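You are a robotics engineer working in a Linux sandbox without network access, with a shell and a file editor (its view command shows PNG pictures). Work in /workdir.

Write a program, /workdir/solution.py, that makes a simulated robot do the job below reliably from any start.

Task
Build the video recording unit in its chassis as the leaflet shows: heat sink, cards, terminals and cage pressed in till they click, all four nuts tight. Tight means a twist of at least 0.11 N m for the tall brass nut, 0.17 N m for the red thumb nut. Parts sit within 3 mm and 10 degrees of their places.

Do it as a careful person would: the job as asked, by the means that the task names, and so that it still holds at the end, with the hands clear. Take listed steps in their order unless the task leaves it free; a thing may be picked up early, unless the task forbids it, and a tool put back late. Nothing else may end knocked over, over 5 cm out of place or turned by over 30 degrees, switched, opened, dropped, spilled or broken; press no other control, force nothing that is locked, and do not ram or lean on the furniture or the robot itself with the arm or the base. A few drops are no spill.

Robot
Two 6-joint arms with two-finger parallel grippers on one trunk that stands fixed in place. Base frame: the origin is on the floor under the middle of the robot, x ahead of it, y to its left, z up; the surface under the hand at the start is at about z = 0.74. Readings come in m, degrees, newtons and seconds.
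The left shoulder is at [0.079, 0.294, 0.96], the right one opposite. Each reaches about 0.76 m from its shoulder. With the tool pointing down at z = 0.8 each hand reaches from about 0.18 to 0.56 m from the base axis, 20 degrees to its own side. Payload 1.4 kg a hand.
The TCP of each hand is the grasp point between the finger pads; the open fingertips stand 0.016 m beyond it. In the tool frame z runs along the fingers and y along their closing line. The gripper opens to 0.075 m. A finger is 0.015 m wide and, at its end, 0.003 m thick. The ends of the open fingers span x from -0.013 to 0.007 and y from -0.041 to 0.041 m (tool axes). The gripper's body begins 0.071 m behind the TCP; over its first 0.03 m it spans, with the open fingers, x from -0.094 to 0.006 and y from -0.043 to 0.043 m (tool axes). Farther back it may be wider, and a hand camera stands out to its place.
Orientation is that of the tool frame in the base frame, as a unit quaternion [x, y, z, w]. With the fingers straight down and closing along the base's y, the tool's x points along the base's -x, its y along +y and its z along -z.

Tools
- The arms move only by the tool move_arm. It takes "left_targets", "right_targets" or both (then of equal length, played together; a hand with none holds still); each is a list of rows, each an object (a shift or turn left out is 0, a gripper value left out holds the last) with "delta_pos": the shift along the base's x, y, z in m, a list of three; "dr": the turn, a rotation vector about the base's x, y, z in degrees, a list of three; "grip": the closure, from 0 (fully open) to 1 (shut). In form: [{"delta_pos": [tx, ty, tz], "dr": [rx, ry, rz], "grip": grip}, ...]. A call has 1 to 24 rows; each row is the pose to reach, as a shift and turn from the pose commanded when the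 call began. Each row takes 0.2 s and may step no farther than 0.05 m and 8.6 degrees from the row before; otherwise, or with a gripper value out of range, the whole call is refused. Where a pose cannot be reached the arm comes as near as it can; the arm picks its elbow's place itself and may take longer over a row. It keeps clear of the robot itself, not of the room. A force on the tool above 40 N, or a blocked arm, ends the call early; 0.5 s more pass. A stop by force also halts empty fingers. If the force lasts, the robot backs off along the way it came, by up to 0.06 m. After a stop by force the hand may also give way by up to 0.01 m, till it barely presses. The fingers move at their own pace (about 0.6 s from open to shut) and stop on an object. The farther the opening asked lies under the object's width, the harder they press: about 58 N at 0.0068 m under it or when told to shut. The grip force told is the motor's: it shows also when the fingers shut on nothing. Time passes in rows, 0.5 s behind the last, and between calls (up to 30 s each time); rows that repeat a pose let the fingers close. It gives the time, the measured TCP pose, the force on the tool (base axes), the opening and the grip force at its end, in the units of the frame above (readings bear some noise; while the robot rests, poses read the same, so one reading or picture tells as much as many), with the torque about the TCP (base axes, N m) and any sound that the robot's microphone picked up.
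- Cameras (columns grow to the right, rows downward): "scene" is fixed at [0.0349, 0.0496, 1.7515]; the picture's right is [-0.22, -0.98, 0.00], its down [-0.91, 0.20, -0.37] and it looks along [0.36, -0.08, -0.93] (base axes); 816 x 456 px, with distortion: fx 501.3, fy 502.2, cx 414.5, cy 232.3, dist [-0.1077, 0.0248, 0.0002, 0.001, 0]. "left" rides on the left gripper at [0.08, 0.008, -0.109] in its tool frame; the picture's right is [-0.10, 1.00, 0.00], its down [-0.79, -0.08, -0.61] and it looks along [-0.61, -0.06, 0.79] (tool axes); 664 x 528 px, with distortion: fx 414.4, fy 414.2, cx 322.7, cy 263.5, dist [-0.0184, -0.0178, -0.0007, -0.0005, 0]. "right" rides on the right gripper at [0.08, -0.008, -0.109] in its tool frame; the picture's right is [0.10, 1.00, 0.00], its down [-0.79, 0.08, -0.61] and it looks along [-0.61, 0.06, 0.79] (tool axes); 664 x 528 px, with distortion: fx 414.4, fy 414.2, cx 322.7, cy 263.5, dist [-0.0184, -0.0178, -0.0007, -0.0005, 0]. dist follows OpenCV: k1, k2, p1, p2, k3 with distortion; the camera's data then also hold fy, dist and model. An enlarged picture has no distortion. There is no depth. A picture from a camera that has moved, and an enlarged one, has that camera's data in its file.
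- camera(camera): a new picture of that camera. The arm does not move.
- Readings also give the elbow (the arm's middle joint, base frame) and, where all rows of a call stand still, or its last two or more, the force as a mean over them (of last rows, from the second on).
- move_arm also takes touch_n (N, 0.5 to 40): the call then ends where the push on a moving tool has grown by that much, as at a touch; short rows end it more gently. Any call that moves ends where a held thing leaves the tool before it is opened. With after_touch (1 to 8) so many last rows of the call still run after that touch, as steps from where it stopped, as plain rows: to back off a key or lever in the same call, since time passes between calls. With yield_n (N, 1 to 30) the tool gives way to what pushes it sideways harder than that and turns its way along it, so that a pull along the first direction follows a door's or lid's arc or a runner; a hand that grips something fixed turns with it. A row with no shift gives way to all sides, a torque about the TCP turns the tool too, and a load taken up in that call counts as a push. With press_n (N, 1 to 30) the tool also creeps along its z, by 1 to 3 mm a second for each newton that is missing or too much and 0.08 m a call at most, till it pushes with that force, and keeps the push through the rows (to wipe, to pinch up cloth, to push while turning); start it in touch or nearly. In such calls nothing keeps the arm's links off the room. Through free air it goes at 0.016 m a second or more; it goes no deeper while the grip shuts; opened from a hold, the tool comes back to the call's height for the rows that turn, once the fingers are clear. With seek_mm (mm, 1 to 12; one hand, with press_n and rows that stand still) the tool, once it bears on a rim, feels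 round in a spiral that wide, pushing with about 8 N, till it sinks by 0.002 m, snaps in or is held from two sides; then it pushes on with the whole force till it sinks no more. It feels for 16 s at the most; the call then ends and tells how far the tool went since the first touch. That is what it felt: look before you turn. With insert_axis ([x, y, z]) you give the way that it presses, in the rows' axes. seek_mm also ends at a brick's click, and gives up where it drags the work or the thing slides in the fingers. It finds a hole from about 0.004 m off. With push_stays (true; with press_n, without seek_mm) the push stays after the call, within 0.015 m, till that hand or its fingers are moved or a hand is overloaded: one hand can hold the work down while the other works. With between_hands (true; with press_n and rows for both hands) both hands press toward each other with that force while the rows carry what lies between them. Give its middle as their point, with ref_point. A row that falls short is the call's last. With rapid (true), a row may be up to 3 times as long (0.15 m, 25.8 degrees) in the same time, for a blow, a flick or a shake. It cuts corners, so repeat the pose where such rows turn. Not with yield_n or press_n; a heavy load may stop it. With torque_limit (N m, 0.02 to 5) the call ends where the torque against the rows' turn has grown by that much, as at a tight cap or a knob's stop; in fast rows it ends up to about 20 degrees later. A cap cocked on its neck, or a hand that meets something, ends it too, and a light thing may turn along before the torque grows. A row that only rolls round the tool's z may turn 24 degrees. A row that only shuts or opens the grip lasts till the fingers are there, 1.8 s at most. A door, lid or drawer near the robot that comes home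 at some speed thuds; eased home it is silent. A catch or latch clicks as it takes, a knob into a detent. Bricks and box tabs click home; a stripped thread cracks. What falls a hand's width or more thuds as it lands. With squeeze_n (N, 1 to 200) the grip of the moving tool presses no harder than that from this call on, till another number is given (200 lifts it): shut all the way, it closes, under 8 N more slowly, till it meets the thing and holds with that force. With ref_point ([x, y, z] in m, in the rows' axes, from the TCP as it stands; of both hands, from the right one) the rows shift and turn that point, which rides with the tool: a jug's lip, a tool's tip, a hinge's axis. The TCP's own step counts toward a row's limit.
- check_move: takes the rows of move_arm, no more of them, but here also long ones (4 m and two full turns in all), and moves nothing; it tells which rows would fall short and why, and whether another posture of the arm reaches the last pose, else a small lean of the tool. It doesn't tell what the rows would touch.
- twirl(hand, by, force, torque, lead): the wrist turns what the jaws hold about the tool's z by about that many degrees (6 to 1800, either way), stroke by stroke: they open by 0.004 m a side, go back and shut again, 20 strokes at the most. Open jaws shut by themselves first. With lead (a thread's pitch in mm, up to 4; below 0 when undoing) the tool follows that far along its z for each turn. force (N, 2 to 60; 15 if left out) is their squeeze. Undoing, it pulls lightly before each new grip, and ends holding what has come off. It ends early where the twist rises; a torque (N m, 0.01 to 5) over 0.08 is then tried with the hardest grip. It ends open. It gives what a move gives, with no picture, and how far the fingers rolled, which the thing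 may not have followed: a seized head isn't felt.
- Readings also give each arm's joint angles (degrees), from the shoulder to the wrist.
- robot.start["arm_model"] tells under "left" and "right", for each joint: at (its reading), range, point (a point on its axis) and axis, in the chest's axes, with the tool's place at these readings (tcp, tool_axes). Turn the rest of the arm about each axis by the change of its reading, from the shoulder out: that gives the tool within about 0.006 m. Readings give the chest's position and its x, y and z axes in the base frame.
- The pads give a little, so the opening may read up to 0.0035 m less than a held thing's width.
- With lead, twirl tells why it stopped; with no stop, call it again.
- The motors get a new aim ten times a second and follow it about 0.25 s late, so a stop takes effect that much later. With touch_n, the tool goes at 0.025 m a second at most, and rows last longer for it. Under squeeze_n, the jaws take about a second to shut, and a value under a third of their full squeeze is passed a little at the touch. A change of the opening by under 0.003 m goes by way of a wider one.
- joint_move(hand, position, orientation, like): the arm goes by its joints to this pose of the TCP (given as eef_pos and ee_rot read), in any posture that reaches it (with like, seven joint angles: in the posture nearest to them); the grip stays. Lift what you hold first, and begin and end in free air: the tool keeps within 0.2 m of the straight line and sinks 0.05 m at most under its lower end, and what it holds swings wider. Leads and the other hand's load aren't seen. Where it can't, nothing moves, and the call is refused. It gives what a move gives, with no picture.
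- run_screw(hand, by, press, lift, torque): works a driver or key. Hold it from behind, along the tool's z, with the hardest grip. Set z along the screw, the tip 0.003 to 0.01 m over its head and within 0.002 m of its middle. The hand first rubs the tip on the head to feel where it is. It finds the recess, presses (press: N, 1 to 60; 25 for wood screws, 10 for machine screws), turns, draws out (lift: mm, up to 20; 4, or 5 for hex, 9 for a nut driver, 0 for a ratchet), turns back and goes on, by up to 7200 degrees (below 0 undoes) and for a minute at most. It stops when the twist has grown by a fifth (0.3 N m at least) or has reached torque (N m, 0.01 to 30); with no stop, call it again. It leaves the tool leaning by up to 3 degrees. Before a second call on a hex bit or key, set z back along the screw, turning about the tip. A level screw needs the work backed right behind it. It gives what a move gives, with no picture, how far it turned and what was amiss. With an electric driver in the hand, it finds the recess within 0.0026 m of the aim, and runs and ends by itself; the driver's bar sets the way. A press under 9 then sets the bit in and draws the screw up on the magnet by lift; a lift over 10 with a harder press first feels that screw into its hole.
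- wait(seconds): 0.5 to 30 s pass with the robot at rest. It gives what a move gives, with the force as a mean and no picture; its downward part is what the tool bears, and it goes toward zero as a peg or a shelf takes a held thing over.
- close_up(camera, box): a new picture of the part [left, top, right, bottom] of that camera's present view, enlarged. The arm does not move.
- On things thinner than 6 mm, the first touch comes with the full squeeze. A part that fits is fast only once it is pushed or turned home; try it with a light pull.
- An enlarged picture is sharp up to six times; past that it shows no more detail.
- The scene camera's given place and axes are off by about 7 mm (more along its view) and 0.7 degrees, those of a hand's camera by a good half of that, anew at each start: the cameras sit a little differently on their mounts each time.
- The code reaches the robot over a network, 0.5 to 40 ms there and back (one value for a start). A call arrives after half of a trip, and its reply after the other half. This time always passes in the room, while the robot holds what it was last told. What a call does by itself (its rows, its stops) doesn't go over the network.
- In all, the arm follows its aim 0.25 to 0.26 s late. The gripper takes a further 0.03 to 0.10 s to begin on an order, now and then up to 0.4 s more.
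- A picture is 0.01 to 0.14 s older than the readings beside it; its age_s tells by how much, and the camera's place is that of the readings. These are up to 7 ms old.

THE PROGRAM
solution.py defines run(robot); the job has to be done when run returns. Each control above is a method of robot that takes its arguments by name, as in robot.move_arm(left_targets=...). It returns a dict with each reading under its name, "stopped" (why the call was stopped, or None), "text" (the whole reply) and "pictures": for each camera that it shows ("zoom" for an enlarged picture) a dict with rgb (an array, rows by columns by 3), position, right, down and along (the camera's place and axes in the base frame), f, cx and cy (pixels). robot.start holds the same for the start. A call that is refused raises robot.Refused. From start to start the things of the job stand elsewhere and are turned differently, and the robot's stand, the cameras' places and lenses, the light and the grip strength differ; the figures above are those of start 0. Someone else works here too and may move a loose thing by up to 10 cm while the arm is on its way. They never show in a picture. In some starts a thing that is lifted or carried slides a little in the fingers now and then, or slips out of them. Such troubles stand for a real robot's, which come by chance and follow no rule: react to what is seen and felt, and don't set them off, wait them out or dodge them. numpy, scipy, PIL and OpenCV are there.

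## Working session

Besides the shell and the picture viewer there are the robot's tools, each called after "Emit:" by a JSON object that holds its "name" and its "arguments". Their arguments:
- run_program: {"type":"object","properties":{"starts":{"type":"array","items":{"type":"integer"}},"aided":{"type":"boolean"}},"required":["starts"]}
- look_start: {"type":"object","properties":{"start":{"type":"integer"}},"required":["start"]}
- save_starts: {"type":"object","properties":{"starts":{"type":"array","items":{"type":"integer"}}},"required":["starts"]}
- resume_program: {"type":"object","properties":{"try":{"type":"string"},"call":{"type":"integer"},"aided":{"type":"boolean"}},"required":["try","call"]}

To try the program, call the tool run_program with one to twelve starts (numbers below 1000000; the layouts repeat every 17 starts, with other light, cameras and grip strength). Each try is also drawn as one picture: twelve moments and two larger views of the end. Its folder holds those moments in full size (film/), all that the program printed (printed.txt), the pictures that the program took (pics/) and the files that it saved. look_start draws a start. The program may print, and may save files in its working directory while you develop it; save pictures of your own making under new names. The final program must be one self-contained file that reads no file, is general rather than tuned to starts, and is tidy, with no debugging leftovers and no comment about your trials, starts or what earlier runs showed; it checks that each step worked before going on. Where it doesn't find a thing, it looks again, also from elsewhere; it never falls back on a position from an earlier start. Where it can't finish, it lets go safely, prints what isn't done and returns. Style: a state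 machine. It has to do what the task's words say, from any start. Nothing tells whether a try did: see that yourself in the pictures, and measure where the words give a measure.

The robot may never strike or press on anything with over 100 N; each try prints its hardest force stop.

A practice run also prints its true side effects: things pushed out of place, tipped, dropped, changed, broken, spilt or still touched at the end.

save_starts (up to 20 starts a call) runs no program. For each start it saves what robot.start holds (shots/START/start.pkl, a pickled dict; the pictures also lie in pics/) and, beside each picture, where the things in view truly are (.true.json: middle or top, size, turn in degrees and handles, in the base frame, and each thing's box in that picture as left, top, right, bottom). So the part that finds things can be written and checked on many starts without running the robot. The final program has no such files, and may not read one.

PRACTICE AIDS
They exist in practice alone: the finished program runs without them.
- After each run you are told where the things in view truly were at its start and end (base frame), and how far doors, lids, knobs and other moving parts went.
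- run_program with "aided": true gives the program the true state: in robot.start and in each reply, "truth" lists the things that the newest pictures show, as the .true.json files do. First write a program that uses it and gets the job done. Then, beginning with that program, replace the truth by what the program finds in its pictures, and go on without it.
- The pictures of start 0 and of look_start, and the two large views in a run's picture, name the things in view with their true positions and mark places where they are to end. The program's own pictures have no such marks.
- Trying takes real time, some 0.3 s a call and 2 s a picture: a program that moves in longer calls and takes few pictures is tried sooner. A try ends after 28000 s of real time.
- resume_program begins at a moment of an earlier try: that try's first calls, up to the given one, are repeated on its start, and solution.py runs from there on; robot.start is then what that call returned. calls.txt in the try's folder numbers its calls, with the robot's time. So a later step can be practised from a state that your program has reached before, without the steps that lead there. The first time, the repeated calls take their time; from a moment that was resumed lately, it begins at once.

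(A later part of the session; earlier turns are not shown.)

```bash
cd /workdir; cat src/c_vision.py src/d_kinematics.py src/e_world.py
```

```text
# ------------------------------------------------------------------------------------------------------ vision

EDGE_CONTRAST = 0.02
DIRECTIONS = 8
HAND_SIZE, HAND_FOCUS, HAND_CENTRE = np.array([664, 528]), 414.4, np.array([322.7, 263.5])


# Each colour is a mixture: weight, then mean and spread of red less green, blue less green and brightness.
# All are logarithms, taken relative to the mat as the same camera shows it.
PALETTE = {
    "mat": [(1, 0, 0, -.02, .04, .03, .2)],
    "table": [(1, .56, -.03, .06, .04, .05, .22)],
    "wood": [(.25, .35, -.13, -.64, .14, .09, .44), (.75, .54, -.08, -.02, .04, .05, .32)],
    "green": [(.41, -.08, -.31, -.85, .14, .06, .34), (.59, -.03, -.21, 0, .06, .07, .24)],
    "pcb": [(.19, .08, .03, -.29, .13, .09, .45), (.81, -.31, -.2, -.54, .12, .06, .25)],
    "brass": [(.17, .76, -1.04, -.95, .07, .25, .29), (.44, .62, -.78, -.46, .04, .1, .34),
              (.07, .47, -.53, .46, .07, .11, .21), (.32, .25, -.89, -.96, .09, .19, .25)],
    "yellow": [(.79, .53, -.72, .14, .03, .2, .28), (.21, .67, -.86, -.86, .11, .18, .36)],
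    "red": [(.29, .99, .21, .08, .2, .03, .24), (.26, 1.13, -.05, -.93, .24, .07, .34), (.45, 1.43, .13, -.33, .1, .05, .23)],
    "teal": [(.3, -.33, .11, -1.08, .09, .06, .29), (.39, -.57, .26, -1.24, .12, .05, .33), (.31, -.21, .26, -.22, .17, .03, .28)],
    "blue": [(1, 0, .63, -.47, .13, .14, .38)],
    "steel": [(.16, .52, -.07, -.39, .06, .08, .31), (.62, .35, .2, -.13, .04, .05, .57), (.22, .14, .03, -.34, .15, .05, .3)],
    "black": [(.4, .29, .08, -1.09, .15, .09, .48), (.6, .37, .24, -.57, .03, .04, .31)],
    "white": [(1, .34, .15, .08, .06, .06, .44)],
    "label": [(.73, .31, .08, -.27, .1, .07, .29), (.13, .53, .13, -.55, .1, .21, .34), (.14, 1, .69, -.92, .1, .09, .23)]}
COLOURS = list(PALETTE)
TINT_LOW, TINT_STEP, TINT_BINS = np.float32([-1, -1.8, -2.2]), np.float32([0.04, 0.04, 0.25]), (75, 80, 14)
COLOUR_WEIGHT = 0.1


def shades(rgb):
    return np.log(np.asarray(rgb, np.float32) + 10)


@functools.cache
def odds_table():
    """For each tint and each colour: how much likelier the tint is for that colour than for the ground (-1 to 1)."""
    tints = TINT_LOW + TINT_STEP * (np.indices(TINT_BINS).reshape(3, -1).T + 0.5)
    chances = []
    for parts in map(np.array, PALETTE.values()):
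        spread = np.hypot(parts[:, 4:], (0.03, 0.03, 0.1))
        far = (((tints[:, None] - parts[:, 1:4]) / spread) ** 2).sum(2)
        chances.append((1 + far / 6) ** -4.5 @ (parts[:, 0] / spread.prod(1)))
    chances = np.array(chances).T + 0.1
    plain = chances[:, :3] @ (0.5, 0.3, 0.1) + 0.1 * chances[:, 3:].mean(1)
    return np.tanh(0.35 * np.log(chances / plain[:, None])).astype(np.float32)


def colour_odds(rgb, white):
    x = shades(rgb) - np.float32(white)
    tints = np.stack([x[..., 0] - x[..., 1], x[..., 2] - x[..., 1], x.mean(-1)], -1)
    bins = np.clip((tints - TINT_LOW) / TINT_STEP, 0, np.subtract(TINT_BINS, 1)).astype(np.int32)
    return odds_table()[np.ravel_multi_index(np.moveaxis(bins, -1, 0), TINT_BINS)]


def edge_strength(J, direction):
    """How clearly each pixel of a structure tensor lies on an edge whose normal has that angle (radians)."""
    across = J @ np.float32([np.cos(direction) ** 2, np.sin(2 * direction), np.sin(direction) ** 2])
    return across / (across + (2 * EDGE_CONTRAST) ** 2) * (across / (J[..., 0] + J[..., 2] + 1e-9)) ** 3


class View:
    """A pinhole picture. T is the pose of its camera in whatever frame the caller works in."""

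    def __init__(self, picture, T=None):
        self.rgb = picture["rgb"]
        self.f, self.centre = picture["f"], np.array([picture["cx"], picture["cy"]])
        if "dist" in picture:
            given, wanted = (np.array([[self.f, 0, self.centre[0]], [0, fy, self.centre[1]], [0, 0, 1]])
                             for fy in (picture["fy"], self.f))
            maps = cv2.initUndistortRectifyMap(given, np.asarray(picture["dist"]), None, wanted,
                                               self.rgb.shape[1::-1], cv2.CV_32FC1)
            self.rgb = cv2.remap(self.rgb, *maps, cv2.INTER_CUBIC, borderMode=cv2.BORDER_REPLICATE)
        self.size = np.array(self.rgb.shape[1::-1])
        self.told = pose(1000 * np.asarray(picture["position"]), Rotation.from_matrix(
            np.array([picture["right"], picture["down"], picture["along"]]).T).as_matrix())
        self.T = self.told if T is None else T
        self._tensors, self._planes = {}, {}

    def pixels(self, points):
        q = apply(inv(self.T), points)
        return self.centre + self.f * q[..., :2] / np.maximum(q[..., 2:], 1.0)

    def inside(self, pixels, margin=3):
        return ((pixels > margin) & (pixels < self.size - 1 - margin)).all(-1)

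    def rays(self, pixels):
        d = (np.asarray(pixels, float) - self.centre) / self.f
        return np.concatenate([d, np.ones_like(d[..., :1])], -1) @ self.T[:3, :3].T

    def on_level(self, pixels, z):
        d = self.rays(pixels)
        return self.T[:3, 3] + d * (z - self.T[2, 3]) / np.minimum(d[..., 2:], -0.05)

    def redrawn(self, R, f, size):
        """The picture as a camera in the same place would show it, with other axes, focal length and size."""
        other = copy.copy(self)
        other.T, other.f, other.size = pose(self.T[:3, 3], R), f, np.array([size, size])
        other.centre, other._tensors, other._planes = (other.size - 1) / 2, {}, {}
        source, target = (np.array([[v.f, 0, v.centre[0]], [0, v.f, v.centre[1]], [0, 0, 1]]) @ v.T[:3, :3].T
                          for v in (self, other))
        other.rgb = cv2.warpPerspective(cv2.GaussianBlur(self.rgb, (0, 0), max(0.4 * self.f / f, 0.3)),
                                        target @ np.linalg.inv(source), (size, size), borderMode=cv2.BORDER_REPLICATE)
        return other

    def smooth(self):
        return cv2.blur(self.rgb, (3, 3))

    def tensor(self, level):
        """The colour structure tensor of the picture, halved so many times."""
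        if level not in self._tensors:
            image = np.log(self.rgb.astype(np.float32) + 25)
            for _ in range(level):
                image = cv2.pyrDown(image)
            image = cv2.GaussianBlur(image, (0, 0), 0.8 if level == 0 else 0.4)
            gx, gy = (cv2.Scharr(image, cv2.CV_32F, *d, scale=1 / 32) for d in ((1, 0), (0, 1)))
            self._tensors[level] = np.dstack([(a * b).mean(2) for a, b in ((gx, gx), (gx, gy), (gy, gy))])
        return self._tensors[level]

    def edge_planes(self, level):
        """For each of some directions, how much more a pixel is an edge with that normal than its surroundings."""
        if level not in self._planes:
            planes = [edge_strength(self.tensor(level), k * np.pi / DIRECTIONS) for k in range(DIRECTIONS)]
            self._planes[level] = np.array([p - 0.5 * cv2.blur(p, (9, 9)) for p in planes])
        return self._planes[level]

    def crossings(self, pixels, normals, reach):
        """Edges met along each normal within reach pixels: their offsets and their strengths (0 to 1)."""
        level = int(np.clip(np.log2(max(reach, 1) / 6), 0, 3))
        scale = 2 ** level
        steps = np.arange(-np.ceil(reach / scale) - 1, np.ceil(reach / scale) + 1.1, 0.7)
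        grid = (pixels[:, None] / scale + steps[:, None] * normals[:, None]).astype(np.float32)
        J = cv2.remap(self.tensor(level), grid[..., 0], grid[..., 1], cv2.INTER_CUBIC)
        nx, ny = normals[:, :1], normals[:, 1:]
        across = np.maximum(J[..., 0] * nx * nx + 2 * J[..., 1] * nx * ny + J[..., 2] * ny * ny, 1e-10)
        share = np.clip(across / (np.abs(J[..., 0] + J[..., 2]) + 1e-9), 0, 1)
        g = np.log(across)
        before, here, after = g[:, :-2], g[:, 1:-1], g[:, 2:]
        strength = (across / (across + EDGE_CONTRAST ** 2) * share ** 4)[:, 1:-1]
        strength = np.where((here > before) & (here >= after), strength, 0)
        offset = steps[1:-1] + 0.35 * np.clip((after - before) / np.maximum(2 * here - before - after, 1e-6), -1, 1)
        best = np.argsort(-strength, axis=1)[:, :5]
        return scale * np.take_along_axis(offset, best, 1), np.take_along_axis(strength, best, 1)


def seen_edges(model, T, view, covers=(), most=600):
    """The model's edge points and tangents (model frame) that show in a view. covers: (model, pose) in front."""
    eye = apply(inv(T), view.T[:3, 3])
    p, t = model.outline(eye)
    sight = (p - eye) / np.linalg.norm(p - eye, axis=1, keepdims=True)
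    keep = view.inside(view.pixels(apply(T, p))) & (np.abs((sight * t).sum(1)) < 0.97)
    keep &= apply(inv(view.T) @ T, p)[:, 2] > 20
    p, t = p[keep], t[keep]
    if len(p) > 3 * most:
        pick = np.random.default_rng(0).permutation(len(p))[:3 * most]
        p, t = p[pick], t[pick]
    for other, where in [(model, T), *covers]:
        if len(p):
            local = inv(where) @ T
            keep = ~other.hides(apply(local, eye), apply(local, p), -0.12 if other is model else other.halo)
            p, t = p[keep], t[keep]
    return p, t


def image_normals(view, points, tangents):
    here = view.pixels(points)
    d = view.pixels(points + 0.1 * tangents) - here
    return here, d[:, ::-1] * (1, -1) / (np.linalg.norm(d, axis=1, keepdims=True) + 1e-12)


def pixel_rates(view, points, normals, about):
    """How far each point moves along its image normal for a shift (mm) and a turn (degrees) about a point."""
    q = apply(inv(view.T), points)
    g = view.f / q[:, 2:] * np.c_[normals, -(normals * q[:, :2]).sum(1) / q[:, 2]] @ view.T[:3, :3].T
    return np.c_[g, np.radians(np.cross(points - about, g))]


def nearest_crossing(offsets, strengths, now, sigma):
    """Soft choice among the edges met: the way still to go, and how much it counts."""
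    w = strengths * np.exp(-0.5 * ((offsets - now[:, None]) / sigma) ** 2)
    total = w.sum(1)
    return (w * offsets).sum(1) / (total + 1e-9) - now, total / (total + 0.3)


def trust(shift, turn):
    """Information matrix of a pose known to so many mm and degrees (numbers or triples)."""
    return np.diag(1 / np.r_[np.broadcast_to(shift, 3), np.broadcast_to(turn, 3)].astype(float) ** 2)


class Fit:
    """A pose, the share of the model's edges found there, their number and the information on the pose:
    in all, and from the pictures alone."""

    def __init__(self, T, score=0.0, count=0, info=None, seen=None):
        self.T, self.score, self.count, self.info, self.seen = T, score, count, info, seen


def fit(model, views, T, prior, blurs=(2.0, 1.0, 0.5, 0.25), covers=(), about=None, anchor=None, most=600):
    """Pulls a model onto the edges in the views, from far (blurs, in mm) to near.

    prior is the information on the pose anchor (T if none), for shifts of and turns about the point about.
    """
    anchor = T if anchor is None else anchor
    local = model.middle if about is None else apply(inv(T), about)
    result = Fit(T, info=prior)
    for blur in blurs:
        groups = []
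        for view in views:
            p, t = seen_edges(model, T, view, covers, most)
            if len(p) > 3:
                world = apply(T, p)
                pixels, normals = image_normals(view, world, t @ T[:3, :3].T)
                sigma = max(blur * view.f / np.median(apply(inv(view.T), world)[:, 2]), 0.7)
                groups.append((view, p, pixels, normals, sigma, view.crossings(pixels, normals, 3 * sigma)))
        if not groups:
            return Fit(T, info=prior)
        for _ in range(5):
            centre = apply(T, local)
            off = np.r_[centre - apply(anchor, local), spin_of(T[:3, :3] @ anchor[:3, :3].T)]
            H, b, found = prior.copy(), -prior @ off, []
            for view, p, pixels, normals, sigma, (offsets, strengths) in groups:
                world = apply(T, p)
                now = ((view.pixels(world) - pixels) * normals).sum(1)
                way, weight = nearest_crossing(offsets, strengths, now, sigma)
                J = pixel_rates(view, world, normals, centre)
                w = weight / (1.5 * sigma) ** 2 * min(1.0, 150 / len(p))
                H += J.T @ (J * w[:, None])
                b += J.T @ (w * way)
                found.append((strengths * np.exp(-0.5 * ((offsets - now[:, None]) / (1.3 * sigma)) ** 2)).max(1))
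            step = 1.3 * np.linalg.solve(H, b)
            T = shifted(turned(T, step[3:], centre), step[:3])
        found = np.concatenate(found)
        result = Fit(T, float(found.mean()), len(found), H, H - prior)
    return result


def slide(model, view, poses, reach, cell, covers=(), most=250):
    """Slides each pose across the picture by up to reach mm, in steps of about cell mm: [(score, pose)], best first."""
    depth = apply(inv(view.T) @ poses[0], model.middle)[2]
    level = int(np.clip(np.round(np.log2(cell * view.f / depth)), 0, 4))
    scale = 2 ** level
    r = int(np.ceil(reach * view.f / depth / scale))
    planes = np.pad(view.edge_planes(level), ((0, 0), (r + 1, r + 1), (r + 1, r + 1)))
    windows = np.lib.stride_tricks.sliding_window_view(planes, (2 * r + 1, 2 * r + 1), (1, 2))
    results = []
    for T in poses:
        p, t = seen_edges(model, T, view, covers, most)
        if len(p) < 12:
            continue
        pixels, normals = image_normals(view, apply(T, p), t @ T[:3, :3].T)
        direction = np.round(np.arctan2(normals[:, 1], normals[:, 0]) / np.pi * DIRECTIONS).astype(int) % DIRECTIONS
        u, v = np.round(pixels / scale).astype(int).T + 1
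        weight = np.bincount(direction)[direction] ** -0.4
        scores = np.tensordot((weight / weight.sum()).astype(np.float32), windows[direction, v, u], 1)
        dv, du = np.unravel_index(scores.argmax(), scores.shape)
        way = view.T[:3, :3] @ [du - r, dv - r, 0] * scale * np.median(apply(inv(view.T) @ T, p)[:, 2]) / view.f
        results.append((float(scores.max()), shifted(T, way)))
    return sorted(results, key=lambda item: -item[0])

# -------------------------------------------------------------------------------------------------- kinematics

SHOULDER, SHOULDER_OUT, UPPER, FORE, WRIST = np.array([60.0, 300.0, 960.0]), 20.0, 264.0, 252.24, 74.0
FLANGE = np.array([-44.0, 0.0, -166.3])
JOINT_LOW = np.array([-115.0, -80.0, 16.0, -69.0, -82.0, -112.0])
JOINT_HIGH = np.array([115.0, 110.0, 145.0, 97.0, 82.0, 112.0])
DOWN = np.diag([-1.0, 1.0, -1.0])


def chain(side, q):
    """The tool's pose and each joint's point and axis (base frame) for joint angles: waist, shoulder, elbow,
    wrist pitch, wrist yaw and roll."""
    q = np.radians(q)
    out, across = np.array([np.cos(q[0]), np.sin(q[0]), 0]), np.array([-np.sin(q[0]), np.cos(q[0]), 0])
    lean = np.cumsum(q[1:4])[:, None]
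    links = np.sin(lean) * out + np.cos(lean) * Z
    base = SHOULDER * (1, SIDES[side], 1)
    points = np.cumsum([base, SHOULDER_OUT * out, *(links * [[UPPER], [FORE], [WRIST]]), 0 * Z], axis=0)
    hinge = np.cos(lean[2]) * out - np.sin(lean[2]) * Z
    z, sideways = np.cos(q[4]) * links[2] + np.sin(q[4]) * across, np.cos(q[4]) * across - np.sin(q[4]) * links[2]
    R = np.array([np.cos(q[5]) * hinge + np.sin(q[5]) * sideways, np.cos(q[5]) * sideways - np.sin(q[5]) * hinge, z]).T
    return pose(points[4] - R @ FLANGE, R), points, np.array([Z, across, across, across, -hinge, z])


def joints(side, T):
    """Joint angles for tool poses (base frame; one or a stack). Out of reach, the elbow's angle is 0."""
    x, z = T[..., :3, 0], T[..., :3, 2]
    w = T[..., :3, 3] + T[..., :3, :3] @ FLANGE - SHOULDER * (1, SIDES[side], 1)
    waist = np.arctan2(w[..., 1], w[..., 0])
    c, s = np.cos(waist), np.sin(waist)
    yaw = np.arcsin(np.clip(c * z[..., 1] - s * z[..., 0], -1, 1))
    lean = np.arctan2(c * z[..., 0] + s * z[..., 1], z[..., 2]) % (2 * np.pi)
    u = np.hypot(w[..., 0], w[..., 1]) - SHOULDER_OUT - WRIST * np.sin(lean)
    v = w[..., 2] - WRIST * np.cos(lean)
    elbow = np.arccos(np.clip((u * u + v * v - UPPER ** 2 - FORE ** 2) / (2 * UPPER * FORE), -1, 1))
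    shoulder = np.arctan2(u, v) - np.arctan2(FORE * np.sin(elbow), UPPER + FORE * np.cos(elbow))
    x_out, x_across = c * x[..., 0] + s * x[..., 1], c * x[..., 1] - s * x[..., 0]
    roll = np.arctan2(np.cos(yaw) * x_across - np.sin(yaw) * (np.sin(lean) * x_out + np.cos(lean) * x[..., 2]),
                      np.cos(lean) * x_out - np.sin(lean) * x[..., 2])
    return np.degrees(np.stack([waist, shoulder, elbow, lean - shoulder - elbow, yaw, roll], -1))


def leeway(q):
    """Degrees by which the joint nearest to its limit stays inside it."""
    return np.minimum(q - JOINT_LOW, JOINT_HIGH - q).min(-1)


def jacobian(side, q, point=None):
    """Shift (mm) of the TCP or another point of the tool, and turn (degrees), for a degree of each joint."""
    T, points, axes = chain(side, q)
    return np.vstack([np.radians(np.cross(axes, (T[:3, 3] if point is None else point) - points)).T, axes.T])

# ------------------------------------------------------------------------------------------------- free space

GRID_LOW, GRID_SIZE = np.array([-620, -700]), np.array([960, 1400])
RINGS = (0, 1, 2, 3, 5, 8, 12, 18)
HERE = np.eye(4)


def stamp(heights, model, T):
    """Raises a height map (tenths of a mm, one cell for each mm) to the top of a model."""
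    for solid in model.solids:
        corners = apply(T, solid.corners)[:, :2] - GRID_LOW
        low, high = (np.clip(np.round(v).astype(int), 0, GRID_SIZE) for v in (corners.min(0), corners.max(0) + 1))
        x, y = np.ogrid[low[0]:high[0], low[1]:high[1]]
        top, bottom = np.full((x.size, y.size), 1e3), -1e3
        for a, b, c, d in solid.planes @ inv(T):
            level = -(a * (x + GRID_LOW[0]) + b * (y + GRID_LOW[1]) + d - 0.3 * np.hypot(a, b))
            if c >= -1e-6:
                top = np.minimum(top, level / max(c, 1e-6))
            else:
                bottom = np.maximum(bottom, level / c)
        window = heights[low[0]:high[0], low[1]:high[1]]
        window[:] = np.maximum(window, np.where(top > bottom, 10 * top, -1e4))


@functools.cache
def bare_heights():
    heights = np.full(GRID_SIZE, 10 * TABLE_Z, np.int16)
    heights[:int(TABLE_FRONT) - GRID_LOW[0] - 15] = -2000
    stamp(heights, KIT, HERE)
    stamp(heights, SURROUNDINGS, HERE)
    return heights


def ground(points):
    """The height of the mat or the table at these places."""
    x, y = np.asarray(points)[..., 0], np.asarray(points)[..., 1]
    return np.where((x > MAT[0][0]) & (x < MAT[0][1]) & (y > MAT[1][0]) & (y < MAT[1][1]), 0.0, TABLE_Z)


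class Relief:
    """The highest thing within each of some distances from every place on the table."""

    def __init__(self, things=()):
        heights = bare_heights().copy()
        for model, T in things:
            stamp(heights, model, T)
        levels = [heights]
        for r in range(1, RINGS[-1] + 1):
            heights = cv2.dilate(heights, cv2.getStructuringElement((cv2.MORPH_CROSS, cv2.MORPH_RECT)[r % 2], (3, 3)))
            if r in RINGS:
                levels.append(heights)
        self.levels = cv2.merge(levels).reshape(-1, len(RINGS))

    @staticmethod
    def cells(points):
        x, y = (np.clip(points[..., k] + (0.5 - GRID_LOW[k]), 0, GRID_SIZE[k] - 1).astype(np.int32) for k in (0, 1))
        return x * GRID_SIZE[1] + y

    def height(self, points, ring=0):
        return self.levels[self.cells(points), ring] / 10

    def clearance(self, points):
        """How far points are from the nearest thing, up to the widest ring; negative under a surface."""
        over = points[..., 2:].astype(np.float32) - np.float32(0.1) * self.levels.take(self.cells(points), 0)
        nearest = np.minimum(over[..., 0], RINGS[-1])
        for k in range(1, len(RINGS)):
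            nearest = np.minimum(nearest, np.maximum(over[..., k], RINGS[k - 1] + 0.5))
        return nearest

    def room(self, poses, shell):
        """The least clearance, beyond their allowances, of a shell's points at each of a stack of poses."""
        result = [np.zeros(0)]
        count = max(60000 // len(shell), 1)
        for k in range(0, len(poses), count):
            T = np.asarray(poses[k:k + count], np.float32)
            points = shell[:, :3] @ T[:, :3, :3].transpose(0, 2, 1) + T[:, None, :3, 3]
            result.append((self.clearance(points) - shell[:, 3]).min(1))
        return np.concatenate(result)

    def shows(self, eye, points):
        """Whether points are in plain sight from the eye."""
        way = eye - points
        probes = points + np.arange(12, 160, 7)[:, None, None] * way
        return (self.height(probes, 2) < probes[..., 2]).all(0)


def surface(solids, spacing):
    """Points spread over the faces of solids."""
    points = []
    for solid in solids:
        for a, b, c in solid.corners[ConvexHull(solid.corners).simplices]:
            n = int(2 * max(np.linalg.norm(b - a), np.linalg.norm(c - a)) / spacing) + 1
            u, v = np.array([(i, j) for i in range(n + 1) for j in range(n + 1 - i)]).T[..., None] / n
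            points.append(a + u * (b - a) + v * (c - a))
    ridges = along([ridge for solid in solids for ridge in solid.ridges()], spacing)[0]
    points = np.vstack([ridges, *points])
    first = np.unique(np.floor(points / spacing), axis=0, return_index=True)[1]
    return np.vstack([solid.corners for solid in solids] + [points[first]])


def shell_of(points, allowance):
    return np.c_[points, np.broadcast_to(allowance, len(points))].astype(np.float32)


@functools.cache
def hand_parts(side, rough):
    """Points on one finger and on the rest of the hand, each with the clearance that it needs at the least."""
    finger, body = finger_solids(0)[len(FINGER) - 1:], body_solids(side)
    if rough:
        points = [np.unique(np.vstack([s.corners for s in solids]), axis=0) for solids in (finger[:4], body[:1] + body[3:])]
        points[0] = np.vstack([points[0], along([r for s in finger[:4] for r in s.ridges() if np.ptp(r[:, 2]) > 1], 9)[0]])
    else:
        points = [np.vstack([surface(finger[:2], 3), surface(finger[2:], 7)]), surface(body, 9)]
    return [shell_of(p, np.interp(-p[:, 2], (-16, 0, 15, 60, 200), (0, 0.3, 1.5, 3.5, 6))) for p in points]


def hand_shell(side, width, rough=False):
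    finger, body = hand_parts(side, rough)
    finger = finger + np.float32([0, width / 2, 0, 0])
    return np.vstack([finger, finger * np.float32([1, -1, 1, 1]), body])
```

```bash
cd /workdir; cat src/f_arm.py src/g_motion.py src/h_sight.py
```

```text
# --------------------------------------------------------------------------------------------------------- arm

STIFFNESS = np.radians([80.0, 80, 80, 10, 10, 10]) * 1000
FRICTION = np.array([0.2, 0.4, 0.35, 0.3, 0.3, 0.3])
ROW_SHIFT, ROW_TURN, ROWS = 47.0, 8.2, 24

# What is learnt of an arm: joint offsets, how three joints bend, the kit's shift and turn, the tool's shift and turn.
USUAL_BEND = (0.6, 0.0, 0.85)
ERROR_SPREAD = np.array([1, 1.5, 1.5, 3, 3, 4, 0.5, 0.4, 0.5, 15, 15, 8, 0.6, 0.6, 1, 0.7, 0.7, 0.7, 0.3, 0.3, 0.3])
KIT_NEAR = np.array([535.0, 0.0, 750.0])
UNEXPLAINED = np.diag(np.r_[0.7, 0.7, 0.7, 0.18, 0.18, 0.18] ** 2)


def difference(A, B):
    """The shift of the origin and the turn that lead from pose B to pose A."""
    return np.r_[A[:3, 3] - B[:3, 3], spin_of(A[:3, :3] @ B[:3, :3].T)]


class Calibration:
    """Where the tool truly is in the world for given joint readings, learnt from sightings of the kit."""

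    def __init__(self, side, kit):
        self.side, self.sightings = side, []
        self.guess = np.r_[np.zeros(6), USUAL_BEND, kit[:3, 3] - KIT_NEAR, spin_of(kit), np.zeros(6)]
        self.errors, self.spread = self.guess, np.diag(ERROR_SPREAD ** 2)

    @staticmethod
    def frames(errors):
        return pose(KIT_NEAR + errors[9:12], spin(errors[12:15])), pose(errors[15:18], spin(errors[18:21]))

    @staticmethod
    def bend(q, errors):
        lever = np.sin(np.radians(np.cumsum(q[..., 1:4], -1)))
        extra = np.zeros(np.shape(q)) + errors[:6]
        extra[..., 1:4] += errors[6:9] * (lever - (0.5, 0.9, 0.3))
        return extra

    def tool(self, q, errors=None):
        errors = self.errors if errors is None else errors
        kit, tip = self.frames(errors)
        return inv(kit) @ chain(self.side, q + self.bend(q, errors))[0] @ tip

    def readings(self, T):
        """The joint readings at which the tool is at these world poses."""
        kit, tip = self.frames(self.errors)
        true = joints(self.side, kit @ T @ inv(tip))
        q = true - self.bend(true - self.errors[:6], self.errors)
        q[..., 2] = np.where(true[..., 2] < JOINT_LOW[2] - 4, np.minimum(true[..., 2], q[..., 2]), q[..., 2])
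        return q

    def rates(self, q):
        here = self.tool(q)
        return np.array([difference(self.tool(q, self.errors + d), here) for d in 0.1 * np.eye(len(self.errors))]).T / 0.1

    def doubt(self, q):
        """The covariance of the tool's pose."""
        J = self.rates(q)
        return J @ self.spread @ J.T + UNEXPLAINED

    def learn(self, q, T, info):
        """Takes in a sighting of the tool at T. One that disagrees with all the others counts for little."""
        noise = 4 * np.linalg.inv(info + trust(100, 30)) + UNEXPLAINED
        self.sightings = self.sightings[:12] + self.sightings[12:][-45:] + [[q, T, noise, None]]
        for _ in range(4 if len(self.sightings) < 6 else 1):
            for sighting in self.sightings:
                if len(self.sightings) < 6 or sighting[3] is None:
                    sighting[3] = self.rates(sighting[0])
            misses = np.array([difference(T, self.tool(q)) for q, T, _, _ in self.sightings])
            noises, J = (np.array([sighting[k] for sighting in self.sightings]) for k in (2, 3))
            for again in range(4):
                JW = J.transpose(0, 2, 1) @ np.linalg.inv(noises)
                self.spread = np.linalg.inv(np.diag(ERROR_SPREAD ** -2) + (JW @ J).sum(0))
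                step = self.spread @ ((self.guess - self.errors) / ERROR_SPREAD ** 2 + np.einsum("kij,kj->i", JW, misses))
                rest = (misses - J @ step)[..., None]
                odd = (rest * np.linalg.solve(noises - J @ self.spread @ J.transpose(0, 2, 1), rest)).sum((1, 2))
                if len(odd) < 4 or odd.max() < 35:
                    break
                noises[odd.argmax()] *= 30
            self.errors = self.errors + step


class Arm:
    """One arm. aim is the pose last commanded and read the pose last read, both in the base frame."""

    def __init__(self, robot, side, kit):
        self.robot, self.side = robot, side
        self.calibration = Calibration(side, kit)
        self.local = HERE
        self.note(robot.start)
        self.aim, self.astray, self.sag = self.read, 0, np.zeros(6)
        self.told_mount = inv(self.read) @ View(robot.start["pictures"][side]).told
        self.mount = self.told_mount
        self.opening, self.load, self.heard, self.whites = WIDEST, None, "", []

    def note(self, reply):
        def value(name):
            return np.asarray(reply[f"{self.side}_{name}"], float)

        self.read = pose(1000 * value("eef_pos"), Rotation.from_quat(value("ee_rot")).as_matrix())
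        self.q, self.width = joints(self.side, self.read), 1000 * float(value("width"))

    @property
    def T(self):
        """The tool's pose in the world."""
        return self.local @ self.calibration.tool(self.q)

    @property
    def white(self):
        """The shades in which the hand's camera shows the mat."""
        return np.median(self.whites, 0)

    def readings(self, T):
        return self.calibration.readings(inv(self.local) @ T)

    def reach(self, poses):
        """The degrees of leeway at these world poses; negative where the arm cannot go."""
        return leeway(self.readings(poses))

    def shell(self):
        """The hand with what it holds."""
        hand = hand_shell(self.side, self.width)
        if self.load is None:
            return hand
        return np.vstack([hand, shell_of(apply(self.load.T, self.load.model.skin), 0)])

    def cover(self):
        """What hides things from the hand's camera."""
        T = self.T
        return [(hand_cover(round(self.width * 2) / 2), T)] + ([(self.load.model, T @ self.load.T)] if self.load else [])

    def send(self, aims, opening=None, **options):
        """Plays the aims as rows. Tells whether they all ran."""
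        if opening is not None:
            self.opening = float(np.clip(opening, 0, WIDEST))
        for k in range(0, len(aims), ROWS):
            steps = [difference(T, self.aim) for T in aims[k:k + ROWS]]
            rows = [{"delta_pos": (s[:3] / 1000).tolist(), "dr": s[3:].tolist(), "grip": 1 - self.opening / WIDEST}
                    for s in steps]
            reply = self.robot.move_arm(**{self.side + "_targets": rows}, **options)
            self.note(reply)
            self.heard += reply["text"]
            self.aim = aims[k:k + ROWS][-1]
            if reply["stopped"] or "out of reach" in reply["text"]:
                self.aim, self.astray = self.read, 1
                return False
        return True

    def follow(self, legs, pace=1.0, rest=0, **options):
        """Moves the aim straight in joint space through the postures of each leg, easing in and out of the legs."""
        aims, start = [], joints(self.side, self.aim)
        for leg in legs:
            corners = np.vstack([start, leg])
            fine = np.vstack([corners[:1]] + [np.linspace(a, b, 7)[1:] for a, b in zip(corners, corners[1:])])
            poses = [chain(self.side, q)[0] for q in fine]
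            run = np.cumsum([0] + [max(d / ROW_SHIFT, a / ROW_TURN, 1e-6) for d, a in map(gap, poses, poses[1:])])
            size = run[-1] * 1.03 / pace
            count = int(np.ceil(size + min(size, 2) / 2))
            speeds = np.minimum(np.minimum(np.arange(count), np.arange(count)[::-1]) / 2 + 0.5, 1)
            marks = run[-1] * np.cumsum(speeds) / speeds.sum()
            aims += [chain(self.side, q)[0] for q in np.array([np.interp(marks, run, column) for column in fine.T]).T]
            start = corners[-1]
        return self.send(aims + aims[-1:] * rest, **options)

    def regain_aim(self):
        """After a stop the commanded pose is not told; at rest in free air it is the pose read, but for friction."""
        if 0 < self.astray < 6:
            self.aim = blend(self.aim, chain(self.side, self.q + self.sag)[0], 1 / self.astray)
            self.astray += 1

    def posture(self, T, force=(0, 0, 0), point=None, twist=(0, 0, 0)):
        """The joint aims that hold the tool at T while it pushes with a force (N) at a point and twists (N mm)."""
        q = self.readings(T)
        where = None if point is None else apply(chain(self.side, q)[0] @ inv(T), point)
        J = jacobian(self.side, q, where)
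        return q + self.sag + (np.degrees(J[:3]).T @ force + J[3:].T @ twist) / STIFFNESS

    def settle(self, T, within=(1.0, 1.0, 1.0), tries=4, pace=0.5, point=(0, 0, 0)):
        """Brings a point of the tool to where the pose T has it, in free air, overcoming the joints' friction."""
        q = self.readings(T)
        for attempt in range(tries):
            miss = q - self.q
            if (np.abs(apply(T, point) - apply(self.T, point)) < within).all() and gap(T, self.T)[1] < 1.2:
                return True
            if attempt:
                self.sag = self.sag + 0.3 * np.clip(miss, -3, 3)
            if not self.follow([[q + self.sag + 0.7 * FRICTION * np.tanh(miss / 0.1)]], pace):
                return False
        return bool((np.abs(apply(T, point) - apply(self.T, point)) < within).all())

    def open(self, opening):
        self.send([self.aim], opening, squeeze_n=200)

    def close(self, force):
        self.send([self.aim], 0, squeeze_n=force)

    def picture(self, points=None, least=110):
        """A picture of the hand's camera, enlarged to these world points if any are given."""
        if points is None:
            view = View(self.robot.camera(camera=self.side)["pictures"][self.side])
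        else:
            q = apply(inv(self.T @ self.mount), points)
            pixels = HAND_CENTRE + HAND_FOCUS * q[:, :2] / np.maximum(q[:, 2:], 1)
            half = HAND_SIZE / 2 * np.clip((np.ptp(pixels, axis=0) / HAND_SIZE).max(), least / HAND_SIZE[0], 1)
            middle = np.clip((pixels.min(0) + pixels.max(0)) / 2, half, HAND_SIZE - half)
            corners = np.r_[middle - half, middle + half].round().astype(int).tolist()
            view = View(self.robot.close_up(camera=self.side, box=corners)["pictures"]["zoom"])
        view.T = self.T @ self.mount
        return view

# ------------------------------------------------------------------------------------------------------ motion

PARK = np.array([45.0, -5, 95, 75, 0, 0])
TRANSIT_ROOM, LEEWAY = 11.0, 2.5


class Trouble(Exception):
    """A step did not go as planned."""


def raised(side, q, height):
    """The posture that holds the tool so much higher, or as near to that as the joints allow."""
    if height <= 0:
        return q
    q = joints(side, shifted(chain(side, q)[0], height * Z))
    q = q + max(JOINT_LOW[2] + LEEWAY - q[2], 0) * np.array([0, -0.5, 1, -0.5, 0, 0])
    return np.clip(q, JOINT_LOW + LEEWAY, JOINT_HIGH - LEEWAY)


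def passage(arm, relief, shell, a, b):
    """The least room that the hand has on the straight way between two postures."""
    count = int(np.abs((b - a) * (1, 1, 0.7, 0.5, 0.4, 0.3)).sum() / 1.6) + 2
    poses = np.array([arm.local @ arm.calibration.tool(q) for q in np.linspace(a, b, count)])
    return relief.room(poses, shell).min()


def route(arm, relief, goal):
    """Postures that lead to the goal: up, across and down, as low as there is room."""
    shell, ends = arm.shell(), (arm.q, goal)
    poses = np.array([arm.local @ arm.calibration.tool(q) for q in ends])
    tight = np.minimum(relief.room(poses, shell), 2) - 2.5
    inner = [np.r_[q[0] * share + PARK[0] * SIDES[arm.side] * (1 - share), PARK[1:4], q[4:] * share]
             for share in (1, 0.6) for q in [(arm.q + goal) / 2]]
    for middle, level in itertools.product([None] + inner, (-np.inf, 60, 90, 125, 160, 200, 250)):
        up, down = ([raised(arm.side, q, h) for h in np.linspace(0, lift, 2 + int(lift // 70))] if lift > 0 else [q]
                    for q, lift in zip(ends, np.maximum(level - poses[:, 2, 3], 0)))
        across = [up[-1], down[-1]] if middle is None else [up[-1], middle, down[-1]]
        legs = [(across, TRANSIT_ROOM), (up, tight[0]), (down, tight[1])]
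        if all(passage(arm, relief, shell, a, b) >= least for leg, least in legs for a, b in zip(leg, leg[1:])):
            return [leg for leg in (up[1:], across[1:], down[-2::-1]) if leg]
    raise Trouble("no free way for the arm")


def travel(arm, relief, goal):
    """Takes the arm to a posture or a world pose."""
    goal = goal if goal.ndim == 1 else arm.readings(goal)
    if np.abs(goal - arm.q).max() > 0.8 and not arm.follow([np.array(leg) + arm.sag for leg in route(arm, relief, goal)]):
        raise Trouble("the arm was stopped on its way")


def vantages(arm, targets, distances, rng, slant=45):
    """Tool poses that the arm can take and from which its camera sees a target just past the fingertips."""
    count = len(targets)
    sight = arm.mount[:3, :3] @ unit([0, -0.22, 1])
    facing = np.degrees(np.arctan2(*(targets[:, :2] + KIT_NEAR[:2] - SHOULDER[:2] * (1, SIDES[arm.side])).T[::-1]))
    R = (Rotation.from_rotvec(np.outer(facing + rng.uniform(-120, 120, count), Z), degrees=True)
         * Rotation.from_rotvec(np.outer(angle(sight, Z) - rng.uniform(0, slant, count), Y), degrees=True)
         * Rotation.from_matrix(DOWN)
         * Rotation.from_rotvec(np.outer(rng.uniform(-50, 50, count), sight), degrees=True)).as_matrix()
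    poses = np.tile(HERE, (count, 1, 1))
    poses[:, :3, :3] = R
    poses[:, :3, 3] = targets - R @ arm.mount[:3, 3] - rng.uniform(*distances, (count, 1)) * (R @ sight)
    return poses[arm.reach(poses) > 2 * LEEWAY]


@functools.lru_cache(16)
def open_sky(side, width):
    """Which directions (every fourth pixel) the hand leaves free for its camera, with a margin."""
    eye = at(80, 8 * SIDES[side], -109)
    R = spin(5.7 * SIDES[side] * Z) @ spin(-37.6 * Y) @ spin(90 * Z)
    pixels = np.stack(np.meshgrid(*(np.arange(2, n, 4) for n in HAND_SIZE)), -1)
    rays = np.dstack([(pixels - HAND_CENTRE) / HAND_FOCUS, np.ones(pixels.shape[:2])]) @ R.T
    return ~hand_cover(width).hides(eye, eye + 300 * rays.reshape(-1, 3), 3.0).reshape(pixels.shape[:2])


def in_picture(arm, poses, points):
    """For each tool pose and each point: whether the hand's camera sees it past the fingers."""
    camera = poses @ arm.told_mount
    q = (points - camera[:, None, :3, 3]) @ camera[:, :3, :3]
    pixels = HAND_CENTRE + HAND_FOCUS * q[..., :2] / np.maximum(q[..., 2:], 1)
    inside = ((pixels > 20) & (pixels < HAND_SIZE - 20)).all(-1)
    u, v = np.moveaxis(np.clip(pixels, 0, HAND_SIZE - 1).astype(int) // 4, -1, 0)
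    return inside & open_sky(arm.side, round(arm.width))[v, u]

# ------------------------------------------------------------------------------------------- sightings of the kit

FINGER_BOX = [175, 150, 495, 404]
KIT_FOUND = 0.42


def find_kit(view):
    """The pose of the mat with the chassis in a picture of the scene camera (base frame)."""
    grid = [pose(KIT_NEAR + (x, y, 0), spin(a * Z)) for x in range(-120, 121, 60) for y in range(-150, 151, 60)
            for a in (-4, 0, 4)]
    starts = [pose(view.on_level(view.pixels(T[:3, 3]), KIT_NEAR[2]), T[:3, :3])
              for _, T in slide(KIT, view, grid, 36, 4, most=500)[:5]]
    return max((fit(KIT, [view], T, trust((20, 20, 8), (0.7, 0.7, 4)), (5, 3, 2)) for T in starts), key=lambda f: f.score)


def measure_mount(arm):
    """Learns how the hand's camera truly sits, from the outline of the fingers at two openings."""
    eye, found = arm.told_mount[:3, 3], None
    for opening in (22, WIDEST):
        arm.open(opening)
        view = View(arm.robot.close_up(camera=arm.side, box=FINGER_BOX)["pictures"]["zoom"], arm.told_mount)
        model = finger_outlines(arm.width)
        model.middle = np.zeros(3)
        if found is None:
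            starts = slide(model, view, [pose(d * arm.told_mount[:3, 2]) for d in range(-12, 13, 3)], 14, 0.6)[:4]
            found = max((fit(model, [view], T, trust(5, 0.4), (1.5, 1, 0.6, 0.4, 0.25), about=eye, anchor=HERE)
                         for _, T in starts), key=lambda f: f.score)
        else:
            found = fit(model, [view], found.T, found.info, (1, 0.6, 0.4, 0.25), about=apply(found.T, eye))
    arm.mount = inv(found.T) @ arm.told_mount
    return found.score


def register(arm, view, covers, model=KIT):
    """Corrects a view's pose and the arm's calibration by the fixed things in the picture. Gives the fit's score."""
    arm.local = HERE
    T = arm.T
    view.T = T @ arm.mount
    eye, sight, covers = view.T[:3, 3], view.T[:3, 2], [*arm.cover(), *covers]
    doubt = arm.calibration.doubt(arm.q)
    prior = np.linalg.inv(6 * doubt)
    turn = np.sqrt(np.trace(doubt[3:, 3:]) / 3)
    shift = np.hypot(np.sqrt(np.trace(doubt[:3, :3]) / 3), 4 * turn)
    best = fit(model, [view], HERE, prior, (1.6, 1, 0.6, 0.4), covers, T[:3, 3], most=300) if shift < 3 else Fit(HERE)
    if best.score < KIT_FOUND + 0.08 and (shift > 3 or best.count > 150):
        turns, depths = (step * np.arange(-n, n + 1) for step, n in ((2.5, min(int(1.8 * turn), 6)), (18, int(shift > 7))))
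        poses = [shifted(turned(HERE, a * sight, eye), d * sight) for a in turns for d in depths]
        for _, start in slide(model, view, poses, np.clip(5 * shift, 28, 85), 3, covers, 200)[:4]:
            found = fit(model, [view], start, prior / 6, (4, 2.5, 1.5, 1, 0.6, 0.4), covers, T[:3, 3], HERE, 300)
            best = max(best, found, key=lambda f: f.score)
            if best.score > KIT_FOUND + 0.15:
                break
    true = inv(best.T) @ T
    miss = difference(true, T)
    odd = miss @ np.linalg.solve(doubt, miss) > 60
    debug(f"  register {best.score:.2f} n{best.count} shift {shift:.1f} miss {miss.round(1)}", "ODD" * int(odd))  #d
    if best.score < KIT_FOUND + 0.1 * odd or best.count < (250 if odd or shift > 5 else 60):
        return 0.0
    arm.calibration.learn(arm.q, true, best.seen)
    modelled = arm.calibration.tool(arm.q)
    rest = np.linalg.solve(best.seen + np.linalg.inv(UNEXPLAINED), best.seen @ difference(true, modelled))
    arm.local = shifted(turned(HERE, rest[3:], modelled[:3, 3]), rest[:3])
    view.T = arm.T @ arm.mount
    return best.score


def chassis_vantage(arm, relief, earlier, rng):
    """A tool pose from which the camera sees much of the kit, with a posture unlike the earlier ones."""
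    targets = rng.uniform((-70, -40, 0), (0, 70, 0), (900, 3))
    poses = vantages(arm, targets, (240, 360), rng, 48)[:150]
    poses = poses[relief.room(poses, arm.shell()) > TRANSIT_ROOM]
    q = arm.readings(poses)
    novelty = np.min([np.linalg.norm(q - other, axis=1) for other in earlier] + [np.full(len(q), 45)], 0)
    return poses[np.argmax(in_picture(arm, poses, KIT.edges()[0][::15]).mean(1) * novelty)]
```

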